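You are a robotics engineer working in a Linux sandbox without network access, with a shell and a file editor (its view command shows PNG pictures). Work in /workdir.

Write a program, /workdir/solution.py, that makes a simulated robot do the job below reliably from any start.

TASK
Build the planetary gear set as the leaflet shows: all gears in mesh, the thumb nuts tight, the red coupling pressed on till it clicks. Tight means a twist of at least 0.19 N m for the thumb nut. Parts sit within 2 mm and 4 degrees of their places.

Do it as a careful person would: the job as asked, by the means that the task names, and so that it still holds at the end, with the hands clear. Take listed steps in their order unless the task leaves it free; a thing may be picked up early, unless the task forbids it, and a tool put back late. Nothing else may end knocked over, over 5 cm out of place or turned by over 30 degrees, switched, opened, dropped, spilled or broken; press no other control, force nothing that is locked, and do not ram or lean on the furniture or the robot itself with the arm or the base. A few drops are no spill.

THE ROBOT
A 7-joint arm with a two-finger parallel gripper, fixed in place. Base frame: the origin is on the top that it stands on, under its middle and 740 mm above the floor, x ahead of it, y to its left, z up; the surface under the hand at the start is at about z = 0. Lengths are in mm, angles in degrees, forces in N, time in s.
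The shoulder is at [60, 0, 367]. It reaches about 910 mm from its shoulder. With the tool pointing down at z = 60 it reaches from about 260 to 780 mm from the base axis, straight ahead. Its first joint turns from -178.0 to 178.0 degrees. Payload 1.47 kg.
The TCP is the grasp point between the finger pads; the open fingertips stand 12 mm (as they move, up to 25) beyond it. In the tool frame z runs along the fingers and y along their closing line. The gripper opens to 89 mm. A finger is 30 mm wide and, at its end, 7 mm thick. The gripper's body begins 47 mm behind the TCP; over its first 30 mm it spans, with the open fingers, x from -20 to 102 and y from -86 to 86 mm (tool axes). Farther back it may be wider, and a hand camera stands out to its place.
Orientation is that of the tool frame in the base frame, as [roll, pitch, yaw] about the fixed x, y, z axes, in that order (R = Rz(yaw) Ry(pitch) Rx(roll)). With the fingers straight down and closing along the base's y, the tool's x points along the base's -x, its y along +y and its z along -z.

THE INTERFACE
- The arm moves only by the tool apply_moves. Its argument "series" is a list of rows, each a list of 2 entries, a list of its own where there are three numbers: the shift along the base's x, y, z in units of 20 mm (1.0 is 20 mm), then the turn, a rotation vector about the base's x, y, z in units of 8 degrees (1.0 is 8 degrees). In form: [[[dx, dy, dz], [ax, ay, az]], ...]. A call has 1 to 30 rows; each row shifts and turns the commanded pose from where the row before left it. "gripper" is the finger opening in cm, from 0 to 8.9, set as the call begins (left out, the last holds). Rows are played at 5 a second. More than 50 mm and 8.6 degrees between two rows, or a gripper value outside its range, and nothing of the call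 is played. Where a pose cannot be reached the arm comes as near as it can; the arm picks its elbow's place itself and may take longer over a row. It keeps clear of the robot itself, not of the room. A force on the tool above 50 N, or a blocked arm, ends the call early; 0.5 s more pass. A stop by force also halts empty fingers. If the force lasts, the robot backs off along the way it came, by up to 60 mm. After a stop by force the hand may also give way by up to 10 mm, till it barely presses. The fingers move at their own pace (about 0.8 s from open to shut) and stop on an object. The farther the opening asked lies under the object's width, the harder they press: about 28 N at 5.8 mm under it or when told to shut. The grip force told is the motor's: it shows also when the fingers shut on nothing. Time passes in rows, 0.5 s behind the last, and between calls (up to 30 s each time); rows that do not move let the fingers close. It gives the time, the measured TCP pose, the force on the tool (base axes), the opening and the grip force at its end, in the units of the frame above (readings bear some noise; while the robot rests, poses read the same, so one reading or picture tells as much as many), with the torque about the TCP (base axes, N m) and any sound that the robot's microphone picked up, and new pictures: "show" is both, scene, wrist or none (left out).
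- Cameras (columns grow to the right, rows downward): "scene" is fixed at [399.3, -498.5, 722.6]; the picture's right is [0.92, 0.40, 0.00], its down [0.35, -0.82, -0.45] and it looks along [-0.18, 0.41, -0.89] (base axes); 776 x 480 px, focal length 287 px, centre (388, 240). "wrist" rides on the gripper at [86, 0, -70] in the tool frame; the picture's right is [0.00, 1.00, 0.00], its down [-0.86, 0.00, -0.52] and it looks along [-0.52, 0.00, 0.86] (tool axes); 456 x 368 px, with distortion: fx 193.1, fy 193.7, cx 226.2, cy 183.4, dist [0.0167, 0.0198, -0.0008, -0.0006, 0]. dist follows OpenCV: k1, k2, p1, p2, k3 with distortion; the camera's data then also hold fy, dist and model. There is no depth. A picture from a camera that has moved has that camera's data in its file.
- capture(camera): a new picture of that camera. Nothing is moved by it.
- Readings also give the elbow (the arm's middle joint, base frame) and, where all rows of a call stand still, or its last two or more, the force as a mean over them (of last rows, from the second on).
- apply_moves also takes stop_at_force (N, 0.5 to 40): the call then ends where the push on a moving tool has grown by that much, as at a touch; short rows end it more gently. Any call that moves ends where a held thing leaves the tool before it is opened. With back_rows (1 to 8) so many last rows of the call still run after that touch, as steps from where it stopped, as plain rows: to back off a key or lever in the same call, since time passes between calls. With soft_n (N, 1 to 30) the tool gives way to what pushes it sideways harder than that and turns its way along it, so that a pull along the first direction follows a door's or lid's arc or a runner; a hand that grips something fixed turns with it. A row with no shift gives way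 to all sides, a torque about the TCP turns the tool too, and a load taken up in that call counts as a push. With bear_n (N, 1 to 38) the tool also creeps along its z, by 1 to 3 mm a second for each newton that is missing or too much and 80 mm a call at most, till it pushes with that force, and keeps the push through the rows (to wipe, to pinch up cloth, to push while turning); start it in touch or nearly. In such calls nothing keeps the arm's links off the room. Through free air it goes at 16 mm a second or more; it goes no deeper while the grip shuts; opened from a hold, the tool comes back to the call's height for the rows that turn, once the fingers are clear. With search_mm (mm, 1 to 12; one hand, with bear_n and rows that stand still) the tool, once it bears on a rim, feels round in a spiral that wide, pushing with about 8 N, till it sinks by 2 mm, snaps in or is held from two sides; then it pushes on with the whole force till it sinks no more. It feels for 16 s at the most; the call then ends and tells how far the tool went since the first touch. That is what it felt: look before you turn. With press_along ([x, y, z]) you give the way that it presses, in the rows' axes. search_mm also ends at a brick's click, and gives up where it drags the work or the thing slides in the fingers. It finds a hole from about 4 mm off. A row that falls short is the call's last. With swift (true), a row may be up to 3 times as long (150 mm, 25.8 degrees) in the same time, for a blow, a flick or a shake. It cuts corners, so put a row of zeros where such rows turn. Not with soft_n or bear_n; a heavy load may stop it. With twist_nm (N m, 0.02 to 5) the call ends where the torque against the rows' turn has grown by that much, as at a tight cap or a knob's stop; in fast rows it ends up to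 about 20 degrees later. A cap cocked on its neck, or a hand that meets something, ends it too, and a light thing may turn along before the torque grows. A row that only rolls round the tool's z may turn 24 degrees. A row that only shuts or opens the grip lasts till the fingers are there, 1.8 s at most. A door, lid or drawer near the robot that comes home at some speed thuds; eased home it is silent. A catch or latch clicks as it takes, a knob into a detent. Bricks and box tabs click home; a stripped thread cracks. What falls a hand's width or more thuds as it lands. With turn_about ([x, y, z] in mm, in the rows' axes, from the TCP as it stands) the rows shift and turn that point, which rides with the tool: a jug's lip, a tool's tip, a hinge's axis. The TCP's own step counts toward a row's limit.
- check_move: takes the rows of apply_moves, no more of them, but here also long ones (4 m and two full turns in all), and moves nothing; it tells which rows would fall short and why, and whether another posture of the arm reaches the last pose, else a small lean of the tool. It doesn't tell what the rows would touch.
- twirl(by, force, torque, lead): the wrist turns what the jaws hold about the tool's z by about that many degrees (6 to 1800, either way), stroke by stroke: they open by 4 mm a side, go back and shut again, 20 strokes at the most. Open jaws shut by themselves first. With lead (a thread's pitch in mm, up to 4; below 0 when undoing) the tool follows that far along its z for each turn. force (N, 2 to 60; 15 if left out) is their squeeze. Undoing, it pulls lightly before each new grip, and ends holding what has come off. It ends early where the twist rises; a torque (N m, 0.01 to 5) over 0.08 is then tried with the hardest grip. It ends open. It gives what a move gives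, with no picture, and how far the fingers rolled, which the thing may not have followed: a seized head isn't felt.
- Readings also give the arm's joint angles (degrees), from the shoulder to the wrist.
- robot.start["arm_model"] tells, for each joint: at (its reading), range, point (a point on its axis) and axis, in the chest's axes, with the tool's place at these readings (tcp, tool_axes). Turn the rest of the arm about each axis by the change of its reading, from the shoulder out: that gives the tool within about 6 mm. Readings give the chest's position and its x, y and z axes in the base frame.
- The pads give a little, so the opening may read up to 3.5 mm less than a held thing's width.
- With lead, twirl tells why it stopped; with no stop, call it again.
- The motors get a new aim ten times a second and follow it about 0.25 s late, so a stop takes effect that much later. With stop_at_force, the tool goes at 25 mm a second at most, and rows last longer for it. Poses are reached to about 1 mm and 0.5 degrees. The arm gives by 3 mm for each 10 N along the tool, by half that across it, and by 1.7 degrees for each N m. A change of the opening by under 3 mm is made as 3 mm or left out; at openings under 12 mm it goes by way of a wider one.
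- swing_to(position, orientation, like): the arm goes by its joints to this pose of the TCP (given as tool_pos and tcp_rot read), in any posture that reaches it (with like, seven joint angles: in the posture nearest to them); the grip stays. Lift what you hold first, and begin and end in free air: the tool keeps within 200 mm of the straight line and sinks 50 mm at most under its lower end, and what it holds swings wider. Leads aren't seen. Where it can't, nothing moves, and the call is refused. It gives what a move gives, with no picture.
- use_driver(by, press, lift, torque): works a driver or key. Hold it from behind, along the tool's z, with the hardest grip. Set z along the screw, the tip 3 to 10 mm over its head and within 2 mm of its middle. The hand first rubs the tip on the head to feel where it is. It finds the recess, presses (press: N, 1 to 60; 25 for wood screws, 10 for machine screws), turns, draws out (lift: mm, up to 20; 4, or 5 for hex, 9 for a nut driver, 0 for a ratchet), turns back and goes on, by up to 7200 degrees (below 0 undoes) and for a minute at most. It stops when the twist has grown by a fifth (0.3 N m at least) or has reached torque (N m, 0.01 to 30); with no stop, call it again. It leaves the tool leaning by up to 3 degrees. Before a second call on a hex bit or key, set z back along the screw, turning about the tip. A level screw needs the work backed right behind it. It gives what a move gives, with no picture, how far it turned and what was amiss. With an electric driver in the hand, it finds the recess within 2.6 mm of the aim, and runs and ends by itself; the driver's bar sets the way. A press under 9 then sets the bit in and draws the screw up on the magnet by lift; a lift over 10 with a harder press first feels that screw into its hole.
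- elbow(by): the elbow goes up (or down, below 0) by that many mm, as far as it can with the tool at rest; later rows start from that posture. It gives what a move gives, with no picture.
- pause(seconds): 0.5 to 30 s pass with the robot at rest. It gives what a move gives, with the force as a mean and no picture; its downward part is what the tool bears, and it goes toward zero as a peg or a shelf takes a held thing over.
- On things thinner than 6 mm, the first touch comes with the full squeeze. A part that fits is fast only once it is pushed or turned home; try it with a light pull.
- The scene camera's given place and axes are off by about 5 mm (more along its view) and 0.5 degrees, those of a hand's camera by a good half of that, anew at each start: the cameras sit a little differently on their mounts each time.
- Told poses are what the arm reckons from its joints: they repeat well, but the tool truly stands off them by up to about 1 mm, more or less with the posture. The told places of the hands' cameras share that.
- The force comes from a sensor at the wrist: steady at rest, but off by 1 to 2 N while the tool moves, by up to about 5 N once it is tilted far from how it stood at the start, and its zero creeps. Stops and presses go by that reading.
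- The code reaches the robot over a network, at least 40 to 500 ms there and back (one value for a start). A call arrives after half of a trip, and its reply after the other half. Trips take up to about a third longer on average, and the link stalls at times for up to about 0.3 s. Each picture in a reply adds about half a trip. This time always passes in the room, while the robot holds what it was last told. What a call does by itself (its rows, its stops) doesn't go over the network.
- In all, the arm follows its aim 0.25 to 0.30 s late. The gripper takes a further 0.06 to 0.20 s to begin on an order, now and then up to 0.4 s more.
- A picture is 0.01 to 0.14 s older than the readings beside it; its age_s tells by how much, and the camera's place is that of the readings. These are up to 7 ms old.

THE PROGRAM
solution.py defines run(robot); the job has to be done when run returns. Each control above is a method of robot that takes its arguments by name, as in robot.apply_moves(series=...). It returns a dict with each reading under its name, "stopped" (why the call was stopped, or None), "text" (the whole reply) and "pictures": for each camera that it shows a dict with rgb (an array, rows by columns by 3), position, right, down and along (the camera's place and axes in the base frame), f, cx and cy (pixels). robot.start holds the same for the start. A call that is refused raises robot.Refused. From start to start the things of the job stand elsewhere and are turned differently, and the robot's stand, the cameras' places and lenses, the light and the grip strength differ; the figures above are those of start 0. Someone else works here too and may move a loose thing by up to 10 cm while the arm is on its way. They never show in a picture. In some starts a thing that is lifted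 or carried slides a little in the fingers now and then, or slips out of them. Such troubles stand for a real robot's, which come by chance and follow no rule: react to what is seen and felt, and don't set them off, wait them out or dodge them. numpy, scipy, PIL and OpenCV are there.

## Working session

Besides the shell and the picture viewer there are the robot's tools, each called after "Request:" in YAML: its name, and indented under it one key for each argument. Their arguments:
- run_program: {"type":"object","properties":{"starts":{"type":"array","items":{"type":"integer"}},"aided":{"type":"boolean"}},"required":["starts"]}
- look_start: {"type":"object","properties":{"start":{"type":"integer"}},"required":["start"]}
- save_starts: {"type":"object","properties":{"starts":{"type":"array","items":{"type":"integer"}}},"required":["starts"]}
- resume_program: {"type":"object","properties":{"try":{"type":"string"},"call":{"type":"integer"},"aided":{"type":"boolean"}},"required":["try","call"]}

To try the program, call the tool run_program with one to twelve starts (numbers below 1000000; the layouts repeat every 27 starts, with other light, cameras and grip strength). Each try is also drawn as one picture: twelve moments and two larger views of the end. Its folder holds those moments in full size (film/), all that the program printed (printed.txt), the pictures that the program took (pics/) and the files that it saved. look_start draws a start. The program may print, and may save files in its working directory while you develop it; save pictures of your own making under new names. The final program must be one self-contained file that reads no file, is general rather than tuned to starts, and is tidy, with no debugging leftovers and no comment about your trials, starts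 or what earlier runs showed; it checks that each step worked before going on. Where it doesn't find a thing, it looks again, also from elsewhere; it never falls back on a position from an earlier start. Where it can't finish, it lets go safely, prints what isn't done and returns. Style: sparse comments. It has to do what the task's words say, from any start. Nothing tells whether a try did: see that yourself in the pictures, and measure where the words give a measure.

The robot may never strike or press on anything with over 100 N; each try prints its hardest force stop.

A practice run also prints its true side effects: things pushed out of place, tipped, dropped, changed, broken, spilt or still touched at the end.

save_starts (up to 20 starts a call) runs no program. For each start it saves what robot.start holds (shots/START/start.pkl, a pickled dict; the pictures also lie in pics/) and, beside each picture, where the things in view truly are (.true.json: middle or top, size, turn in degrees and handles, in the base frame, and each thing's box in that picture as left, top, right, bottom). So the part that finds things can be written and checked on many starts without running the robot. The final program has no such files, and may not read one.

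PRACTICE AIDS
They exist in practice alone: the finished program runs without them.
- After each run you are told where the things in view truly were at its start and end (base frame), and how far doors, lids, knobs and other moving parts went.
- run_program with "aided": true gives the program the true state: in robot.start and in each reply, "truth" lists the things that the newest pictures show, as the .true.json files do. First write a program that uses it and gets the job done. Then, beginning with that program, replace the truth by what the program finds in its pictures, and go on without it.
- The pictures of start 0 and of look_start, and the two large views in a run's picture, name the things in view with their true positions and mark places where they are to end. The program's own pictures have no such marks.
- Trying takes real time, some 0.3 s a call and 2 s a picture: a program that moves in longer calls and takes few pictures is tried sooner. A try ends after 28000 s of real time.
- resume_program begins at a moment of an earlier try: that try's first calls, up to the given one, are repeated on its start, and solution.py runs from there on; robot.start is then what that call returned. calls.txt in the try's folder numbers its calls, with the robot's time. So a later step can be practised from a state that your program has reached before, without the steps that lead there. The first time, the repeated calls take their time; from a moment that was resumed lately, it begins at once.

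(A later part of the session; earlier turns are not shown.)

```bash
cd /workdir; cat src/c_arm.py src/d_plan.py
```

```text
# ---------------------------------------------------------------- the arm

FINGERS_DOWN = np.diag([1.0, -1.0, -1.0])
STILL = [[0, 0, 0], [0, 0, 0]]


def hand_pose(p, heading, tilt=0.0):
    """Fingers down, the camera toward the heading, the fingertips tilted toward it."""
    return Pose(np.array(p, float), spin(heading) @ turn([0, -tilt, 0]) @ FINGERS_DOWN)


def heading_of(pose):
    return bearing(pose.R[:, 1]) + 90


def line(a, b, step=40.0, angle=8.0):
    shift, rotation = b.p - a.p, turn_between(a.R, b.R)
    count = int(max(np.linalg.norm(shift) / step, np.linalg.norm(rotation) / angle)) + 1
    return [a.moved(shift * k / count, rotation * k / count) for k in range(1, count + 1)]


class Arm:
    def __init__(self, robot):
        self.robot, self.mount, self.heard = robot, np.zeros(6), ""
        self.note(robot.start)
        model = robot.start["arm_model"]
        chest = Pose(np.array(robot.start["chest position"]), np.array(robot.start["chest axes"]).T)
        self.links = (chest(model["point"]), np.array(model["axis"]) @ chest.R.T, np.array(model["at"]))
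        self.link_tool = Pose(chest(model["tcp"]), self.pose.R)
        self.limits = np.array(model["range"])
        self.shoulder = self.links[0][1]

    def note(self, reply):
        rotation = Rotation.from_euler("xyz", reply["tcp_rot"], degrees=True).as_matrix()
        self.pose = Pose(np.array(reply["tool_pos"], float), rotation)
        self.force, self.moment = np.array(reply["wrist_force"]), np.array(reply["moment"])
        self.joints, self.opening = np.array(reply["joint angles"]), reply["opening"]
        self.stopped, self.reply = reply["stopped"], reply
        self.heard += str(reply.get("heard", ""))

    def call(self, name, **arguments):
        try:
            self.note(getattr(self.robot, name)(**arguments))
        except self.robot.Refused as refusal:
            raise Trouble(f"{name} was refused: {refusal}") from refusal

    def azimuth(self, p):
        return bearing(p - self.shoulder)

    def radius(self, p):
        return float(level_gap(p, self.shoulder))

    def spare_reach(self, pose):
        """How much farther the arm could stretch toward this pose."""
        wrist = pose.inverse()(self.shoulder) + (0, 0, 246.8)
        return 648.5 - float(np.hypot(wrist[2], np.hypot(*wrist[:2]) - 76))

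    def plain_posture(self, pose):
        """Joint angles for a pose, with the elbow straight above the line to the hand."""
        azimuth = self.azimuth(pose.p)
        q = np.array([azimuth, 20, 0, 110, 0, 50, wrap(azimuth - heading_of(pose))])
        for _ in range(80):
            frame, points, axes = Pose(np.zeros(3)), [], []
            for point, axis, angle in zip(*self.links[:2], q - self.links[2]):
                points.append(frame(point))
                axes.append(frame.R @ axis)
                rotation = turn(axis * angle)
                frame = frame @ Pose(point - rotation @ point, rotation)
            tool = frame @ self.link_tool
            error = np.r_[pose.p - tool.p, 300 * np.radians(turn_between(tool.R, pose.R))]
            if np.linalg.norm(error) < 0.1:
                break
            slopes = np.vstack([np.cross(axes, tool.p - points).T, 300 * np.array(axes).T])
            slopes[:, 2] = 0
            step = np.degrees(slopes.T @ np.linalg.solve(slopes @ slopes.T + 25 * np.eye(6), error))
            q = np.clip(q + step * min(1, 15 / abs(step).max()), *self.limits.T)
        return q

    def swing(self, pose):
        angles = Rotation.from_matrix(pose.R).as_euler("xyz", degrees=True)
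        self.call("swing_to", position=pose.p.tolist(), orientation=angles.tolist(),
                  like=self.plain_posture(pose).tolist())

    def arc(self, a, b, step=45.0):
        """Poses from a to b that go round the base and keep the last joint in its range."""
        def parts(pose):
            azimuth, heading = self.azimuth(pose.p), heading_of(pose)
            return (np.array([self.radius(pose.p), azimuth, pose.p[2], wrap(heading - azimuth)]),
                    spin(-heading) @ pose.R)

        (first, tilted), (last, tilt) = parts(a), parts(b)
        rotation = turn_between(tilted, tilt)

        def between(share):
            radius, azimuth, z, roll = first + (last - first) * share
            return Pose(polar(radius, azimuth, z) + self.shoulder * (1, 1, 0),
                        spin(azimuth + roll) @ turn(rotation * share) @ tilted)

        fine = [between(share) for share in np.linspace(0, 1, 9)]
        count = int(8 * max(max(np.linalg.norm(v.p - u.p) / step, np.linalg.norm(turn_between(u.R, v.R)) / 8.2)
                            for u, v in zip(fine, fine[1:]))) + 1
        return [between(k / count) for k in range(1, count + 1)]

    def rows(self, poses):
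        return [[((b.p - a.p) / 20).tolist(), (turn_between(a.R, b.R) / 8).tolist()]
                for a, b in zip([self.pose] + poses, poses)]

    def can_follow(self, poses):
        rows = self.rows(poses[::-1][::len(poses) // 25 + 1][::-1])
        return "every row is in reach" in self.robot.check_move(series=rows)["text"]

    def follow(self, poses, **options):
        """Plays a path; tells whether it ran to its end."""
        rows = self.rows([pose for a, b in zip([self.pose] + poses, poses) for pose in line(a, b, 48, 8.4)])
        for first in range(0, len(rows), 30):
            self.call("apply_moves", series=rows[first:first + 30], **options)
            if self.stopped:
                return False
        return True

    def move(self, pose, step=40.0, **options):
        return self.follow(line(self.pose, pose, step), **options)

    def settle(self, pose, within=0.5):
        for _ in range(3):
            there = (np.linalg.norm(pose.p - self.pose.p) < within
                     and np.linalg.norm(turn_between(self.pose.R, pose.R)) < 0.5)
            if there or not self.move(pose, stop_at_force=10):
                break

    def roll(self, angle, step=22.0, after=0, **options):
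        """Turns the upright hand on the spot, after so many rows of rest."""
        count = int(abs(angle) / step) + 1
        row = [[0, 0, 0], [0, 0, angle / count / 8]]
        self.call("apply_moves", series=[STILL] * after + [row] * count, **options)

    def wait(self, rows=1, **options):
        self.call("apply_moves", series=[STILL] * rows, **options)

    def grip(self, opening):
        self.wait(gripper=float(np.clip(opening / 10, 0, 8.9)))

    def look(self):
        self.wait(show="wrist")
        return View(self.reply["pictures"]["wrist"], self.mount, self.pose, self.opening)


# ---------------------------------------------------------------- the work place

def hand_boxes(opening):
    """Low and high corners of boxes around the hand, in the tool frame; the six of the fingers first."""
    y, z = opening / 2, tip_reach(opening)
    finger = [(15, y + 7.5, z - 9, z), (15, y + 13.5, z - 38, z - 9), (16, y + 22, z - 55, z - 38)]
    boxes = [[(-x, min(side * y, side * out), top), (x, max(side * y, side * out), tip)]
             for x, out, top, tip in finger for side in (-1, 1)]
    rest = [(-22, 22, max(y + 47, 64), -85, -30), (-34, 40, 64, -140, -45), (-60, -30, 36, -114, -66),
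            (74, 114, 26, -94, -51), (38, 80, 14, -117, -78), (-48, 48, 48, -200, -140),
            (-122, 50, 55, -300, -200)]
    return np.array(boxes + [[(x0, -half, z0), (x1, half, z1)] for x0, x1, half, z0, z1 in rest])


def corners(boxes):
    return np.vstack([grid(*box.T) for box in boxes])


def box_gap(pose, boxes, points):
    """The least distance between boxes and points, up to 25 mm."""
    local, least = (points - pose.p) @ pose.R, 25.0
    for low, high in boxes:
        near = local[(local[:, 2] > low[2] - least) & (local[:, 2] < high[2] + least)]
        if len(near):
            outside = np.maximum(np.maximum(low - near, near - high), 0)
            least = min(least, float(np.sqrt(np.einsum("ij,ij->i", outside, outside).min())))
    return least


def part_gap(part, points):
    """The least distance between the cylinder around a part and points."""
    local, half = part.pose.inverse()(points), part.shape.height / 2
    beside = np.hypot(*local[:, :2].T) - np.hypot(*part.shape.skin[:, :2].T).max()
    return float(np.hypot(np.maximum(beside, 0), np.maximum(abs(local[:, 2] - half) - half, 0)).min())


def stand_points():
    """The robot's own plate, pedestal and column."""
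    plate = grid(np.linspace(-137, 137, 35), np.linspace(-128, 213, 43), [65, 82, 100])
    plate = plate[(plate[:, 2] == 100) | (abs(plate[:, 0]) > 136) | (abs(plate[:, 1] - 42.5) > 170)]
    angles = np.arange(0, 360, 5.0)
    return np.vstack([plate] + [polar(110, angles, z) for z in range(0, 65, 8)]
                     + [polar(65, angles, z) + (60, 0, 0) for z in range(100, 400, 20)])


def leaflet_points():
    """The leaflet's stand, with its foot along x and its face leaning back along y."""
    points = grid(np.arange(-210, 211, 7.0), np.arange(0, 197, 7.0), np.arange(0, 267, 7.0))
    x, y, z = points.T
    return points[(y > 0.51 * z - 4) & (y < 197 - 0.22 * z) & ((y < 0.51 * z + 3) | (abs(x) == 210))]


# The height of each part's foot: when it is home, where the hand lets go of it,
# up to which it is caught and cannot fall, and just clear of what it fits into.
HEIGHTS = {"ring": (22, 24.8, 29.5, 32), "bush": (7, 7, 13.3, 19), "pin": (5, 5, 13.2, 19),
           "planet": (22, 22, 48, 60), "sun": (13, 13, 21, 32), "cover": (48, 48, 62, 87),
           "nut": (53, 60, 62.5, 70), "coupling": (69.3, 76.3, 79, 87)}
MAP_TICKS = np.arange(-960, 960, 4.0)
SURE, DOUBTFUL, STRAY = 0.95, 0.62, 0.36


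class Site:
    """The bench, the carrier, the parts built onto it (in its frame) and the loose parts."""

    def __init__(self, carrier):
        self.carrier, self.built, self.loose, self.racks = carrier, [], [], []
        self.stand, self.leaflet, self.bumps, self.hints = stand_points(), np.zeros((0, 3)), [], []
        self.margins = np.full((len(MAP_TICKS),) * 2, 99, np.float32)

    def assembly(self, without=None):
        shape = SHAPES["carrier"]
        for part in self.built:
            shape = shape if part is without else shape.plus(part.shape, part.pose)
        return shape

    def seat(self, kind, index=0):
        """Where a part belongs in the carrier's frame; gears are turned so as to mesh."""
        spots = {"pin": PIN_SPOTS, "planet": PIN_SPOTS, "nut": POST_SPOTS}.get(kind, np.zeros((1, 3)))
        yaw, way = 0.0, bearing(PIN_SPOTS[index])
        if kind in ("planet", "sun"):
            yaw = way + (self.built[0].pose.yaw - way) * TEETH["ring"] / TEETH["planet"]
        if kind == "sun":
            yaw = way + (180 - (yaw - way - 180) * TEETH["planet"]) / TEETH["sun"]
        return Pose(spots[index] + UP * HEIGHTS[kind][0], spin(yaw))

    def wanted(self, kind):
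        return COUNTS[kind] - sum(part.kind == kind for part in self.built)

    def count(self, kind, least=0.0):
        return sum(thing.kind == kind and thing.score > least for thing in self.loose)

    def things(self):
        """All that is known to be on the bench, in the base frame."""
        built = [Thing(part.kind, self.carrier @ part.pose) for part in self.built]
        return [Thing("carrier", self.carrier)] + built + self.racks + self.loose

    def obstacles(self, without=(), near=None):
        points = np.vstack([self.stand, self.leaflet] + self.bumps
                           + [thing.skin for thing in self.things() if thing not in without])
        return points if near is None else points[level_gap(points, near) < 330]

    def margin(self, points):
        """How far the points lie inside the bare bench; below zero over its edge or a strange thing."""
        return View.sample(self.margins, (points[..., 1::-1] - MAP_TICKS[0]) / 4)

    def footprint(self, inside, *outsides):
        """Where on the map some points fall best on a strange thing and others on the bench, and how well."""
        def best(centres, yaws):
            share = lambda zone, yaw: ramp(self.margin(centres[:, None] + zone @ spin(yaw).T), -6, 6).mean(1)
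            scores = np.array([(1 - share(inside, yaw)) * np.prod([share(zone, yaw) for zone in outsides], 0)
                               for yaw in yaws])
            i, j = np.unravel_index(scores.argmax(), scores.shape)
            return centres[j], yaws[i], scores[i, j]

        centre, yaw, _ = best(unit(self.carrier.p) * 480 + disc(450, 10), np.arange(0, 360, 5.0))
        centre, yaw, score = best(centre + disc(16, 1.5), yaw + np.arange(-5, 5.1, 0.5))
        return Pose(centre, spin(yaw)), score

    def find_furniture(self, views):
        """Places the leaflet, whose drawings must not be taken for parts, and the rack."""
        row = lambda half, *ys: grid(np.linspace(-half, half, 10), ys, [0])
        pose, score = self.footprint(row(200, 6, 50, 120), row(200, -6, -14), grid([-245, -222, 222, 245], [8], [0]))
        if score > 0.6:
            self.leaflet = pose(leaflet_points() - (0, 5, 0))
            for view in views:
                view.hide(self.leaflet[self.leaflet[:, 2] > 15])
        pose, _ = self.footprint(row(90, -12, 0, 12), row(90, -28), row(90, 28), grid([-110, 110], [-30, 0, 30], [0]))
        shape = SHAPES["rack"]
        pose = edge_search(views, shape, spun(pose, range(-6, 7)), disc(12, 1.5))
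        pose = edge_fit(views, shape, pose, freedom(2, 2, yaw=1))
        if edge_scores(views, shape, pose)[0] > 0.4:
            self.racks = [Thing("rack", pose)]

    def survey(self, views, dismissed):
        """Maps the bare bench and finds the parts that are still wanted."""
        points = grid(MAP_TICKS, MAP_TICKS, [0])
        bare = np.max([view.sample(view.colours[BENCH], view.pixel(points))
                       * (level_gap(points, view.eye) < 2.5 * view.eye[2]) for view in views], 0) > 0.6
        bare = cv2.morphologyEx(bare.reshape(self.margins.shape).astype(np.uint8), cv2.MORPH_OPEN, np.ones((3, 3)))

        def draw_margins(things):
            known = np.zeros_like(bare)
            for thing in things:
                known[tuple(np.clip((thing.skin[:, :2].T - MAP_TICKS[0] + 2) // 4, 0, len(known) - 1).astype(int))] = 1
            image = cv2.medianBlur(bare | cv2.dilate(known, np.ones((5, 5))), 3)
            self.margins = 4 * (cv2.distanceTransform(image, cv2.DIST_L2, 3)
                                - cv2.distanceTransform(1 - image, cv2.DIST_L2, 3))

        def bench_around(spot, radius):
            return float((self.margin(spot + polar(radius, np.arange(0, 360, 10.0))) > 0).mean())

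        def plausible(spot, radius):
            aside = np.cross(unit(self.carrier.p), spot)[2]
            on_carrier = abs(self.carrier.inverse()(spot)[:2]).max() < 72
            return abs(aside) < 420 and not on_carrier and vacant(spot) and bench_around(spot, radius + 22) > 0.3

        def vacant(spot):
            return (all(level_gap(other.skin, spot).min() > 7 for other in self.loose)
                    and (level_gap(self.leaflet, spot) > 14).all())

        def missing(kind):
            return self.count(kind) < self.wanted(kind)

        self.loose = []
        draw_margins([Thing("carrier", self.carrier)])
        self.find_furniture(views)
        for least in (SURE, DOUBTFUL):
            draw_margins(self.things())
            found = [thing for kind in filter(missing, COUNTS)
                     for thing in detect(views, kind, unit(self.carrier.p) * 500, plausible)]
            for thing in found:
                reach = level_gap(thing.skin, thing.middle).max()
                hemmed = max(0.8 - bench_around(thing.middle, reach + 10), 0)
                thing.score -= 0.05 + hemmed if thing.lying else hemmed * (least < SURE)
                thing.score -= 0.3 * sum(other.kind == thing.kind and level_gap(other.middle, thing.middle) < 8
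                                         and abs(other.pose.lean - thing.pose.lean) < 10 for other in dismissed)
            for thing in sorted(found, key=lambda thing: -thing.score):
                if thing.score > least and missing(thing.kind) and vacant(thing.middle):
                    self.loose.append(thing)
        self.hints = sorted((thing for thing in found if vacant(thing.middle)), key=lambda thing: -thing.score)
        draw_margins(self.things())


# ---------------------------------------------------------------- planning

# The width that is gripped, from where to where along the axis, and how far
# above the foot the fingertips have to stay while the part is fitted.
GRIPS = {"ring": (15.7, 0, 14, 0.7), "bush": (24, 7.5, 14.4, 8.5), "pin": (12, 17, 48, 33),
         "planet": (22, 14, 24.6, 15.4), "sun": (12, 25, 67.5, 37), "cover": (30, 6, 17.6, 8.3),
         "nut": (25, 13, 23.4, 9), "coupling": (28, 0, 19.6, 5)}
# Where else a fallen part can be gripped.
SPARE_GRIPS = {"pin": (20, 9, 16.2, 0), "planet": (41, 0, 14, 0), "sun": (33, 10, 24, 0)}
RING_WALL = 56.8


@dataclass
class Grasp:
    tool: Pose
    width: float
    lean: float
    cost: float
    opening: float = 0.0
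    hover: Pose = None


def resting(kind, rotation):
    return Pose(-UP * (SHAPES[kind].skin @ rotation.T)[:, 2].min(), rotation)


def rest_lean(kind, lean):
    return min((rest for rest, _ in RESTS[kind]), key=lambda rest: abs(rest - lean))


def pad_places(kind, grip, lean, tilt, goal, side):
    """Places for the pads on a part that leans toward x over the origin and is to end at a goal lean."""
    width, first, last, clear = grip
    part = Thing(kind, resting(kind, turn([0, lean, 0])))
    spine, reach = part.pose(grid([0], [side], np.arange(first, last, 0.5))), tip_reach(width)
    set_down = resting(kind, turn([0, goal, 0])) @ part.pose.inverse()
    attitude, outline, options = hand_pose([0, 0, 0], 0, tilt), corners(hand_boxes(width + 6)), []
    heights = [(height, 0) for height in (1.5, 4, 7, 10, 16, 24, 32)]
    heights = heights if lean else [(clear, 0), (clear + 2.6, 10), (1.5, 14)]
    shares = (0.5, 0.25, 0.8) if tilt or lean % 180 else (0.5,)
    # Held near the pads' edge, the bush gets past the posts.
    aside = 10 * (kind == "bush" and not lean)
    for share, x, (height, cost) in product(shares, (0, -5, 5, -10, 10) if lean else (0, -8, aside or 8), heights):
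        tool = attitude.moved(spine[int(share * len(spine))] - x * attitude.R[:, 0])
        tips = tool([[-15, 0, reach], [15, 0, reach]])[:, 2].min()
        tool = tool.moved(tool.axis * (tips - height) / -tool.axis[2])
        local = tool.inverse()(spine)
        bitten = local[(abs(local[:, 0]) < 13.5) & (local[:, 2] < reach - bool(lean)) & (local[:, 2] > reach - 32)]
        bite, room = len(bitten) / 2, (set_down @ tool)(outline)[:, 2].min()
        if bite >= 5 and tool(outline)[:, 2].min() > 0.5 and room > 0.5:
            cost += 2.5 * max(12 - bite, 0) - 0.2 * bite + 0.3 * abs(bitten[:, 0].mean() - aside)
            cost += 2 * (goal != lean) * max(4 - room, 0) + 2 * bool(lean) * max(bitten[:, 2].mean() + 6 - reach, 0)
            options.append(Grasp(tool, width, goal, cost))
    boxes, skin = hand_boxes(width + 1.6), part.skin
    return (option for option in sorted(options, key=lambda option: option.cost)
            if side or box_gap(option.tool, boxes, skin) > 0.5)


class Planner:
    def __init__(self, arm, site):
        self.arm, self.site = arm, site

    def reach_cost(self, tool):
        spare, roll = self.arm.spare_reach(tool), abs(wrap(heading_of(tool) - self.arm.azimuth(tool.p)))
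        if not 8 < spare < 488 or roll > 145:
            return np.inf
        sideways = np.cross(polar(1, self.arm.azimuth(tool.p)), tool.axis)[2]
        return 0.5 * max(30 - spare, 0) + 0.3 * max(spare - 440, 0) + 0.06 * roll + 15 * abs(sideways)

    def room_cost(self, tools, opening, obstacles):
        boxes = hand_boxes(opening)
        gap = min(box_gap(tool, boxes, obstacles) for tool in tools)
        if gap < 1:
            return np.inf
        points = tools[0](corners(boxes))
        overhang = np.maximum(8 - self.site.margin(points) - 0.4 * points[:, 2], 0)
        return 3 * max(8 - gap, 0) + min(1.5 * overhang[:48].max(), 30) + min(0.3 * overhang[48:].max(), 25)

    def pinches(self, thing, dragging):
        """All ways to put the pads on a part, with no regard to its surroundings."""
        kind, ring, floor = thing.kind, thing.kind == "ring", UP * thing.skin[:, 2].min()
        lean = 0 if thing.upright else thing.pose.lean if thing.lying else 180
        base = Pose(thing.pose.p, tilting(thing.pose.axis)) if thing.upright else Pose(thing.pose.p * (1, 1, 0) + floor)
        around = self.arm.azimuth(thing.middle) + np.arange(-140, 141, 10)
        tilts = [0] if ring and not dragging else range(-45, 61, 5) if lean else range(-40, 46, 5)
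        grips = [GRIPS[kind]] + ([SPARE_GRIPS[kind]] if lean and kind in SPARE_GRIPS else [])
        for grip, sign, tilt, side in product(grips, (1, -1) if lean else (1,), tilts,
                                              (RING_WALL, -RING_WALL) if ring else (0,)):
            goals = [(sign * rest_lean(kind, 90) * (lean > 135), 0)]
            goals += [(sign * rest_lean(kind, lean), 90)] * (lean > 0 and tilt % 15 == 0)
            for goal, cost in goals:
                cost += 0.35 * max(abs(tilt), abs(tilt + lean * sign - goal)) + 4 * (tilt != 0)
                pinches = islice(pad_places(kind, grip, lean * sign, tilt, goal, side),
                                 60 if thing.lying else 9 if thing.stray else 1)
                for pinch, heading in product(pinches, [bearing(sign * thing.pose.axis)] if thing.lying else around):
                    yield Grasp(base @ Pose(np.zeros(3), spin(heading)) @ pinch.tool, pinch.width, goal, cost + pinch.cost)
        if abs(lean - 90) < 25 and kind not in ("ring", "cover"):
            # By its ends, a part comes away from whatever it has rolled against.
            ends = thing.pose([[0, 0, 0], [0, 0, thing.shape.height]])
            width = level_gap(*ends) + 2
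            for side, x, depth in product((90, -90), (0, -7, 7, -11, 11), (6, 3)):
                heading = bearing(thing.pose.axis) + side
                z = max(ends[:, 2].min() - depth, floor[2] + 1.5) + tip_reach(width)
                tool = hand_pose(ends.mean(0) * (1, 1, 0) + polar(x, heading, z), heading)
                yield Grasp(tool, width, lean, 120 + abs(x) - depth)

    def grasps(self, thing, without=(), dragging=False):
        """The best few grasps that are in reach and clear of everything else."""
        obstacles = self.site.obstacles([thing, *without], thing.middle)
        close = obstacles[(level_gap(obstacles, thing.middle) < thing.shape.radius + 45) & (obstacles[:, 2] < 100)]
        top = max(thing.skin[:, 2].max(), close[:, 2].max(initial=0) * thing.stray)
        pinches, found = list(self.pinches(thing, dragging)), []
        for pinch in pinches:
            steady = np.trace(pinch.tool.R.T @ self.arm.pose.R) > 2.989
            pinch.cost += self.reach_cost(pinch.tool) - 4 * steady
        for pinch in sorted(pinches, key=lambda pinch: pinch.cost):
            tool = pinch.tool
            if np.isinf(pinch.cost) or (len(found) >= 6 and pinch.cost > found[5].cost):
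                break
            if box_gap(tool, hand_boxes(pinch.width + 4)[:4], close) < 1:
                continue
            back = -tool.axis * max(top + 14 - tool([0, 0, 25])[2], 30) / -tool.axis[2]
            path = [tool.moved(back * share) for share in (0, 0.5, 1)]
            path += [path[2].moved(UP * z) for z in (30, 60) if self.arm.radius(tool.p) < 330]
            cost, extra = min((self.room_cost(path, pinch.width + extra, obstacles) + cost, extra)
                              for extra, cost in ((14, 0), (7, 8), (4, 25)))
            if np.isfinite(cost + self.reach_cost(path[2])):
                found.append(Grasp(tool, pinch.width, pinch.lean, pinch.cost + cost, pinch.width + extra, path[2]))
                found.sort(key=lambda grasp: grasp.cost)
                found = [grasp for k, grasp in enumerate(found)
                         if not any(np.allclose(grasp.tool.R, other.tool.R) for other in found[:k])]
        return found[:6]

    def lookouts(self, spot):
        """Free poses of the hand from which its camera sees a spot from five well spread directions."""
        obstacles, options = self.site.obstacles(near=spot), []
        floor = max(obstacles[(level_gap(obstacles, spot) < 60) & (obstacles[:, 2] < 99), 2].max(initial=0) + 25, 75)
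        boxes = hand_boxes(89)
        for roll, tilt, distance in product(range(-135, 136, 45), range(-30, 46, 15), (70, 95, 125, 160)):
            tool = hand_pose(spot, self.arm.azimuth(spot) + roll, tilt)
            tool = tool.moved(-tool.R @ (30, 0, distance))
            way, points = unit(tool([86, 0, -70]) - spot), tool(corners(boxes))
            cost = 0.3 * self.reach_cost(tool) + 0.15 * distance + 0.1 * abs(tilt) + 200 * max(0.8 - way[2], 0)
            cost += 0.3 * max((30 - self.site.margin(points) - 0.4 * points[:, 2]).max(), 0)
            if np.isfinite(cost) and points[:, 2].min() > floor and box_gap(tool, boxes, obstacles) > 15:
                options.append((tool, way, cost))
        chosen = []
        apart = lambda way: min([40] + [np.degrees(np.arccos(min(way @ other, 1))) for _, other, _ in chosen])
        while options and len(chosen) < 5:
            chosen.append(options.pop(int(np.argmax([apart(way) - cost for _, way, cost in options]))))
        return sorted((tool for tool, _, _ in chosen), key=lambda tool: wrap(heading_of(tool) - self.arm.azimuth(spot)))

    def fitting(self, held, width, seat):
        """The best pose of the hand for putting the held part onto its seat, as a turn about the seat's axis."""
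        if held.pose.lean < 158:
            return None
        step = PERIODS[held.kind] if held.kind in ("planet", "sun", "cover") else 4
        obstacles, best = self.site.obstacles(near=seat.p), (np.inf, None)
        lift = UP * (4 if held.kind == "ring" else 0.5)
        for angle in np.arange(0, 360, step):
            tool = spun(seat, [angle])[0] @ held.pose.inverse()
            cost = self.reach_cost(tool) + 0.02 * np.linalg.norm(turn_between(tool.R, self.arm.pose.R))
            if cost < best[0]:
                tools = [tool.moved(lift + UP * height) for height in (0, 4, 12)]
                cost += self.room_cost(tools, width + 6, obstacles) + self.room_cost(tools[1:], width + 6, obstacles)
                best = min(best, (cost, angle), key=lambda pair: pair[0])
        return best[1]

    def rest_pose(self, held, lean, spot, heading):
        """The hand's pose that sets the held part on a spot with a given lean."""
        x, y, z = held.pose.axis
        tool = hand_pose([0, 0, 0], heading, wrap(np.degrees(np.arctan2(x, -z)) - lean) if abs(y) < 0.7 else 0)
        part = Thing(held.kind, tool @ held.pose)
        if lean == 0:
            tool = tool.moved(0, np.degrees(np.cross(part.pose.axis, UP)))
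            part = Thing(held.kind, tool @ held.pose)
        return tool.moved((spot - part.middle) * (1, 1, 0) - UP * part.skin[:, 2].min())

    def resting_place(self, held, width, lean, origin, shunned=None):
        """A bare spot near the carrier and well away from a shunned one, and the hand's heading there."""
        arm, obstacles = self.arm, self.site.obstacles()
        centre = self.site.carrier.p
        # A lying part is easiest to raise when it is well out and its top points to the base.
        lying = lean % 180 != 0
        rolls = [roll for roll in (0, -25, 25, -60, 60, -90, 90, -115, 115, -135, 135) if not lying
                 or (self.rest_pose(held, lean, centre, roll) @ held.pose).axis[0] < -0.35]
        spots = np.vstack([polar(radius, arm.azimuth(centre) + np.arange(-45, 46, 3.0))
                           for radius in range(470 if lying else 310, 660, 20)])
        spots += arm.shoulder * (1, 1, 0)
        size = max(held.shape.radius, held.shape.height / 2 * (lean != 0))
        low = obstacles[obstacles[:, 2] < 70][::3]
        room = np.minimum(self.site.margin(spots), [level_gap(low, spot).min() for spot in spots]) - size
        costs = 0.8 * np.maximum(45 - room, 0) + 0.03 * level_gap(spots, centre) + 0.02 * level_gap(spots, origin)
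        costs += 60 * (level_gap(spots, origin) < 50)
        if shunned is not None:
            costs += np.maximum(250 - level_gap(spots, shunned), 0)
        best = (np.inf, None, None)
        for k in np.argsort(costs):
            if costs[k] > best[0]:
                break
            for roll in rolls if room[k] > 10 else ():
                heading = arm.azimuth(spots[k]) + roll
                tool = self.rest_pose(held, lean, spots[k], heading)
                cost = costs[k] + self.reach_cost(tool)
                if cost < best[0]:
                    cost += self.room_cost([tool], width + 12, obstacles)
                    best = min(best, (cost, spots[k], heading), key=lambda option: option[0])
        if np.isinf(best[0]):
            raise Trouble(f"there is no free spot for the {held.kind}")
        return best[1:]

    def drag(self, ring):
        """A short way along which the ring can slide into easy reach."""
        obstacles, options = self.site.obstacles([ring], ring.middle), []
        for angle, length in product(range(0, 360, 15), range(25, 130, 10)):
            shift = polar(length, angle)
            way = ring.middle + np.linspace(0.2, 1, 5)[:, None] * shift
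            gap = min(self.site.margin(way).min(), min(level_gap(obstacles, spot).min() for spot in way)) - 65
            if 240 < self.arm.radius(way[-1]) < 745 and gap > 2:
                options.append((0.2 * length + max(20 - gap, 0), shift))
        return min(options, key=lambda option: option[0])[1] if options else None
```

```bash
cd /workdir; sed -n 1,330p src/e_job.py
```

```text
# ---------------------------------------------------------------- the job

STEPS = ([("ring", 0), ("bush", 0)] + [(kind, k) for kind in ("pin", "planet") for k in range(3)]
         + [("sun", 0), ("cover", 0)] + [("nut", k) for k in range(3)] + [("coupling", 0)])
# Views of the bench: the hand's distance from the base, its offset to the side, its height and its tilt.
SURVEY = [(200, 0, 150, -22), (290, 70, 190, 5), (290, -70, 190, 5), (440, -80, 190, 22), (440, 80, 190, 22),
          (630, 70, 190, 30), (630, -70, 190, 30), (430, 0, 300, 20)]
TWISTS = {"planet": (6, -6, 12, 3, -3), "sun": (6, -6, 12, -12, 3), "cover": (1.5, -1.5, 3, -3)}
TIGHT, TIGHTEN = 0.22, 0.27
STROKE = 100.0
# What hangs from the hand travels above the tallest loose part.
LEVEL = 72


class Job:
    def __init__(self, robot):
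        self.start, self.arm = robot.start, Arm(robot)
        self.site = Site(Pose(np.array([2000.0, 0, 0])))
        self.planner = Planner(self.arm, self.site)
        self.held, self.width = None, 0.0
        self.surveyed, self.lost, self.dismissed = False, [], []

    # -------- moving

    def raised(self, tool, level):
        """The pose, lifted till the hand and what it holds are above a level."""
        points = corners(hand_boxes(self.arm.opening))
        points = points if self.held is None else np.vstack([points, self.held.skin[::5]])
        return tool.moved(UP * max(level - tool(points)[:, 2].min(), 0))

    def gap(self, tool, obstacles, opening=None):
        gap = box_gap(tool, hand_boxes(opening or self.arm.opening), obstacles)
        if self.held is not None:
            gap = min(gap, part_gap(Thing(self.held.kind, tool @ self.held.pose), obstacles))
        return gap

    def route(self, goal, opening=None, step=42.0):
        """Up, round at a height that clears all that is known, and down again."""
        arm, obstacles, best = self.arm, self.site.obstacles(), (-1, None)
        # The way round the leaflet leads over the middle of the bench.
        middle = self.over_bench((arm.radius(arm.pose.p) + arm.radius(goal.p)) / 2, 0, 0, 0)
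        for via, level in product(([], [middle]), range(LEVEL, 200, 12)):
            stops = [self.raised(tool, level) for tool in [arm.pose, *via, goal]]
            across = [self.raised(tool, level) for a, b in zip(stops, stops[1:]) for tool in arm.arc(a, b, step)]
            gap = min(self.gap(tool, obstacles, opening) for tool in stops[:1] + across)
            if gap > best[0]:
                best = (gap, line(arm.pose, stops[0], step) + across + line(across[-1], goal, step))
            if gap > 9:
                break
        return best[1]

    def check_motion(self):
        if self.held is not None and self.arm.opening < self.width - 4.5:
            self.lost.append(Thing(self.held.kind, self.arm.pose @ self.held.pose))
            self.held = None
            raise Slip(f"the {self.lost[-1].kind} slipped out of the fingers")

    def travel(self, goal, opening=None):
        arm = self.arm
        options = {} if opening is None else {"gripper": min(opening / 10, 8.9)}
        heavy = self.held is not None and self.held.kind == "ring"
        arrived = arm.follow(self.route(self.raised(goal, LEVEL - 4), opening, 20 if heavy else 42), **options)
        self.check_motion()
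        if arrived and np.linalg.norm(goal.p - arm.pose.p) > 3:
            self.feel(goal, 8)
        if not arrived or np.linalg.norm(goal.p - arm.pose.p) > 6:
            raise Trouble(f"the arm did not get through: {arm.stopped or 'out of reach'}")

    def feel(self, goal, force=5.0, step=5.0):
        """Moves until something is touched; tells how much of the way was left."""
        way = unit(goal.p - self.arm.pose.p)
        self.arm.move(goal, step, stop_at_force=force)
        self.check_motion()
        return float((goal.p - self.arm.pose.p) @ way)

    def withdraw(self, height):
        """Rises straight up, or first comes out from under the robot's own plate."""
        start, obstacles = self.arm.pose, self.site.obstacles(near=self.arm.pose.p)

        def way(shift):
            out = start.moved(shift)
            return (line(start, start.moved(UP * 3)) + line(start.moved(UP * 3), out, 12)
                    + line(out, out.moved(UP * (110 - shift[2])), 20))

        if min(self.gap(start.moved(UP * z), self.site.stand) for z in range(0, 110, 10)) < 5:
            headings = self.arm.azimuth(start.p) + np.arange(-90, 91, 30)
            shifts = [polar(*option) for option in product((20, 40, 65), headings, (4, 15, 30, 45))]
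            shifts += [UP * 3 - 55 * start.axis]
            path = way(max(shifts, key=lambda shift: -0.02 * np.linalg.norm(shift) + sum(
                min(self.gap(tool, obstacles), 7) - 7 for tool in way(shift))))
            self.arm.follow(path[:-1], stop_at_force=12)
        else:
            self.arm.follow(line(start, start.moved(UP * 12), 6) + [start.moved(UP * height)])
        self.check_motion()

    def over_bench(self, radius, side, z, tilt):
        ahead = self.arm.azimuth(self.site.carrier.p)
        return hand_pose(self.arm.shoulder * (1, 1, 0) + polar(radius, ahead, z) + polar(side, ahead + 90), ahead, tilt)

    def straighten(self):
        """Brings the elbow and the wrist back to their plain posture once they have wandered off."""
        if abs(self.arm.joints[2]) > 40 or abs(self.arm.joints[4]) > 65:
            home = self.over_bench(420, 0, 330, 0)
            self.arm.follow(self.route(home))
            self.arm.swing(home)

    # -------- looking

    def find_carrier(self):
        arm, pictures = self.arm, self.start["pictures"]
        views = [View(pictures["scene"]), View(pictures["wrist"], None, arm.pose, arm.opening)]
        arm.move(arm.pose.moved(UP * max(380 - arm.pose.p[2], 0)), gripper=8.9)
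        for roll in (None, -90, 0, 90, 0):
            if roll is not None:
                azimuth = arm.azimuth(arm.pose.p)
                arm.swing(hand_pose(polar(330, azimuth, 400) + arm.shoulder * (1, 1, 0), azimuth + roll))
                arm.wait(show="both")
                views = [View(arm.reply["pictures"]["scene"]), arm.look()]
            score, spot = max((carrier_spot(view) for view in views), key=lambda found: found[0])
            if score > (0.65 if roll is None else 0.5):
                self.site.carrier = Pose(spot)
                arm.swing(self.over_bench(arm.radius(spot) - 30, 0, 330, 0))
                if self.place_carrier(range(0, 360, 3)):
                    return
        raise Trouble("the carrier was not found")

    def place_carrier(self, turns):
        """Finds the carrier anew from above its last place."""
        arm, site = self.arm, self.site
        for roll in (0, 50):
            heading = arm.azimuth(site.carrier.p) + roll
            self.travel(hand_pose(site.carrier.p + UP * 215 - polar(45, heading), heading))
            view, shape = arm.look(), site.assembly()
            score, spot = carrier_spot(view)
            for centre in (spot, site.carrier.p):
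                pose = edge_search([view], shape, spun(Pose(centre, site.carrier.R), turns), disc(16, 2))
                pose = edge_fit([view], shape, pose, freedom(3, 3, 3, yaw=3))
                if edge_scores([view], shape, pose)[0] > 0.45:
                    site.carrier = Pose(pose.p * (1, 1, 0), pose.R)
                    return True
        return False

    def calibrate(self):
        arm, site, views = self.arm, self.site, []
        for roll in (100, 0, -100):
            heading = arm.azimuth(site.carrier.p) + roll
            self.travel(hand_pose(site.carrier.p + UP * 100 - polar(15, heading), heading))
            views.append(arm.look())
        # Only the square outline tells the carrier's three thirds apart.
        score, mount, pose = max((fit_mount(views, pose) for pose in spun(site.carrier, (0, 120, 240))),
                                 key=lambda fit: fit[0])
        if score < 0.42:
            raise Trouble("the pictures of the carrier do not agree")
        arm.mount, site.carrier = mount, pose

    def survey(self, shift=0):
        arm, site, views = self.arm, self.site, []
        self.straighten()
        stops = [(radius + shift, side, z, tilt) for radius, side, z, tilt in SURVEY]
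        if self.lost:
            along, side, _ = spin(-arm.azimuth(site.carrier.p)) @ (self.lost[-1].middle - arm.shoulder)
            radius, tilt = np.clip(along - 70, 270, 700), np.interp(along, (300, 500, 800), (0, 15, 30))
            stops += [(radius, np.clip(side, -40, 40) + aside, 135, tilt) for aside in (-50, 50)]
        for stop in stops:
            self.travel(self.over_bench(*stop), 89)
            views.append(arm.look())
        before = self.lost[::-1] + [thing for thing in site.loose if thing.score > SURE and thing not in self.lost]
        site.survey(views, self.dismissed)
        self.surveyed, self.lost = True, []
        for old in before:
            expected = min(sum(thing.kind == old.kind for thing in before), site.wanted(old.kind))
            there = any(thing.score > SURE and level_gap(thing.middle, old.middle) < 10 for thing in site.loose)
            if site.count(old.kind, SURE) < expected and not there:
                spots = [old.middle] + [site.carrier.p] * int(40 < level_gap(old.middle, site.carrier.p) < 170)
                if not any(self.hunt(old.kind, spot) for spot in spots):
                    self.lost.append(old)

    def hunt(self, kind, spot):
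        """Looks from all round for a part that may lie on or against other things."""
        arm, site, views = self.arm, self.site, []
        spot = spot * (1, 1, 0) + UP * (15 + 0.4 * site.assembly().height * (level_gap(spot, site.carrier.p) < 60))
        for tool in self.planner.lookouts(spot):
            if arm.can_follow(self.route(tool, 89)):
                self.travel(tool, 89)
                views.append(arm.look())
        if len(views) < 2:
            return None
        known = [thing for thing in site.things() if thing not in site.loose or thing.score > SURE]
        stray = Hunt(views, kind, spot, known).best()
        if stray.score < STRAY:
            return None
        stray.score += SURE
        site.loose = [stray] + [thing for thing in site.loose
                                if thing.score > SURE or level_gap(stray.skin, thing.middle).min() > 10]
        if site.count(kind) > site.wanted(kind):
            site.loose.remove(min((thing for thing in site.loose[1:] if thing.kind == kind), key=lambda thing: thing.score))
        return stray

    def track(self, view):
        """Follows the carrier and the turn of the ring."""
        site, shape = self.site, self.site.assembly()
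        if self.held is not None:
            shape = shape.behind(self.held.shape, site.carrier.inverse() @ view.tool @ self.held.pose)
        pose = edge_search([view], shape, [site.carrier], disc(4, 1))
        pose = edge_fit([view], shape, pose, freedom(2, 2, 1, yaw=2))
        if edge_scores([view], shape, pose)[0] < 0.3:
            return False
        site.carrier = pose
        if 0 < len(site.built) < 9:
            site.built[0].pose = self.match(view, site.built[0]).pose
        return True

    def match(self, view, part):
        """Draws a part of the assembly onto its edges."""
        site, period = self.site, PERIODS.get(part.kind)
        shape = part.shape.behind(site.assembly(part), part.pose.inverse())
        turns = np.arange(-period / 2, period / 2, period / 12) if part.kind in TEETH else [0]
        pose = edge_search([view], shape, spun(site.carrier @ part.pose, turns), disc(1, 0.5))
        pose = edge_fit([view], shape, pose, freedom(0.4, 0.4, yaw=bool(period)), (1.5, 1.5))
        score = float(edge_scores([view], shape, pose)[0])
        return Thing(part.kind, Pose(part.pose.p, site.carrier.R.T @ pose.R), score)

    def inspect(self, seat):
        """Looks at a place on the carrier from up to three sides; yields the views."""
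        arm, site = self.arm, self.site
        for roll in (0, -80, 80):
            spot = site.carrier(seat.p * (0.5, 0.5, 0))
            heading = arm.azimuth(spot) + roll
            tool = hand_pose(spot + UP * max(site.assembly().height + 45, seat.p[2] + 80) - polar(10, heading), heading, 5)
            self.travel(tool, 70)
            view = arm.look()
            if self.track(view):
                yield view
            elif not self.place_carrier(range(-45, 46, 3)):
                raise Trouble("the carrier is not in its place")

    def seated(self, kind, seat):
        """The part as it is seen on its seat, if it is there."""
        for view in self.inspect(seat):
            part = self.match(view, Thing(kind, seat))
            if part.score > 0.42:
                return part
        site, place = self.site, self.site.carrier @ seat
        self.lost = [thing for thing in self.lost if thing.kind != kind]
        stray = self.hunt(kind, place.p)
        if stray is None:
            self.lost.append(Thing(kind, place))
        elif np.linalg.norm(stray.pose.p - place.p) < 1.5 and stray.pose.lean < 4:
            site.loose.remove(stray)
            return Thing(kind, Pose(seat.p, spin(stray.pose.yaw - site.carrier.yaw)))
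        return None

    def watch_hold(self, view):
        """Follows the held part, which may slide or swivel between the pads."""
        arm, held, tool, fits = self.arm, self.held, view.tool, holds(view, self.held)
        rate = lambda seen: np.array([edge_scores([seen], held.shape, seen.tool @ fit)[0] for fit in fits])
        scores = rate(view)
        if scores[1] > scores[0] + 0.05:
            # Another background tells a true change from a chance likeness.
            arm.move(tool.moved(UP * 35))
            self.check_motion()
            scores = (scores + 2 * rate(arm.look())) / 3
            self.feel(tool, 8)
        best = int(scores[1] > scores[0] + 0.04)
        self.held = Thing(held.kind, fits[best], float(scores[best]))

    # -------- handling

    def plan(self, thing, dragging=False):
        for grasp in self.planner.grasps(thing, dragging=dragging):
            if self.arm.can_follow(self.route(grasp.hover, grasp.opening) + [grasp.tool]):
                return grasp
        return None

    def dismiss(self, thing, why):
        self.dismissed.append(thing)
        self.site.bumps = []
        self.lost.append(thing)
        raise Trouble(f"the {thing.kind} {why}")

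    def sight(self, thing):
        """Places a loose part and its neighbours exactly from close by."""
        view = self.arm.look()
        for other in self.site.loose:
            if other is not thing and not other.stray and level_gap(other.middle, thing.middle) < 110:
                fit = appraise([view], other, 4)
                other.pose = fit.pose if fit.score > 1.05 else other.pose
        fit = appraise([view], thing, 6)
        edges = edge_scores([view], fit.shape, fit.pose)[0]
        if edges < 0.45 and fit.score < (0.68 if edges > 0.33 else 0.85):
            self.dismiss(thing, "is not where it was seen")
        thing.pose = fit.pose

    def approach(self, thing, dragging=False):
        """Brings the open hand over a part; gives the grasp, if a closer look still leaves room for one."""
        arm, grasp = self.arm, self.plan(thing, dragging)
        for looks in (0,) if thing.stray else (3, 2, 1, 0):
            if grasp is None:
                break
            self.travel(grasp.hover, grasp.opening)
            if looks:
                self.sight(thing)
                grasp = self.plan(thing, dragging)
                if (grasp and np.linalg.norm(turn_between(arm.pose.R, grasp.tool.R)) < 15
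                        and level_gap(arm.pose.p, grasp.hover.p) < 15):
                    break
        return grasp

    def fumbled(self, thing, grasp, why):
        """Keeps the next grasp away from where the fingertips have been."""
        tips = grid([-8, 8], np.array([-1, 1]) * (grasp.opening / 2 + 4), [tip_reach(grasp.opening)])
        self.site.bumps.append(self.arm.pose(tips))
        self.lost.append(thing)
        raise Trouble(f"the fingers {why} the {thing.kind}")

    def grasp(self, thing, grasp):
        arm = self.arm
        arm.move(grasp.hover, gripper=min(grasp.opening / 10, 8.9))
        # The ring needs all the depth that the bench allows.
        deeper = 3.0 * (thing.kind == "ring")
        left = self.feel(grasp.tool.moved(deeper * grasp.tool.axis), 4) - deeper
        if left > 3:
            self.fumbled(thing, grasp, "met something on their way to")
        if arm.stopped:
            arm.move(arm.pose.moved(UP * 0.6))
        arm.grip(0)
        if abs(arm.opening + 0.5 - grasp.width) > 3.5:
            self.fumbled(thing, grasp, "missed")
```

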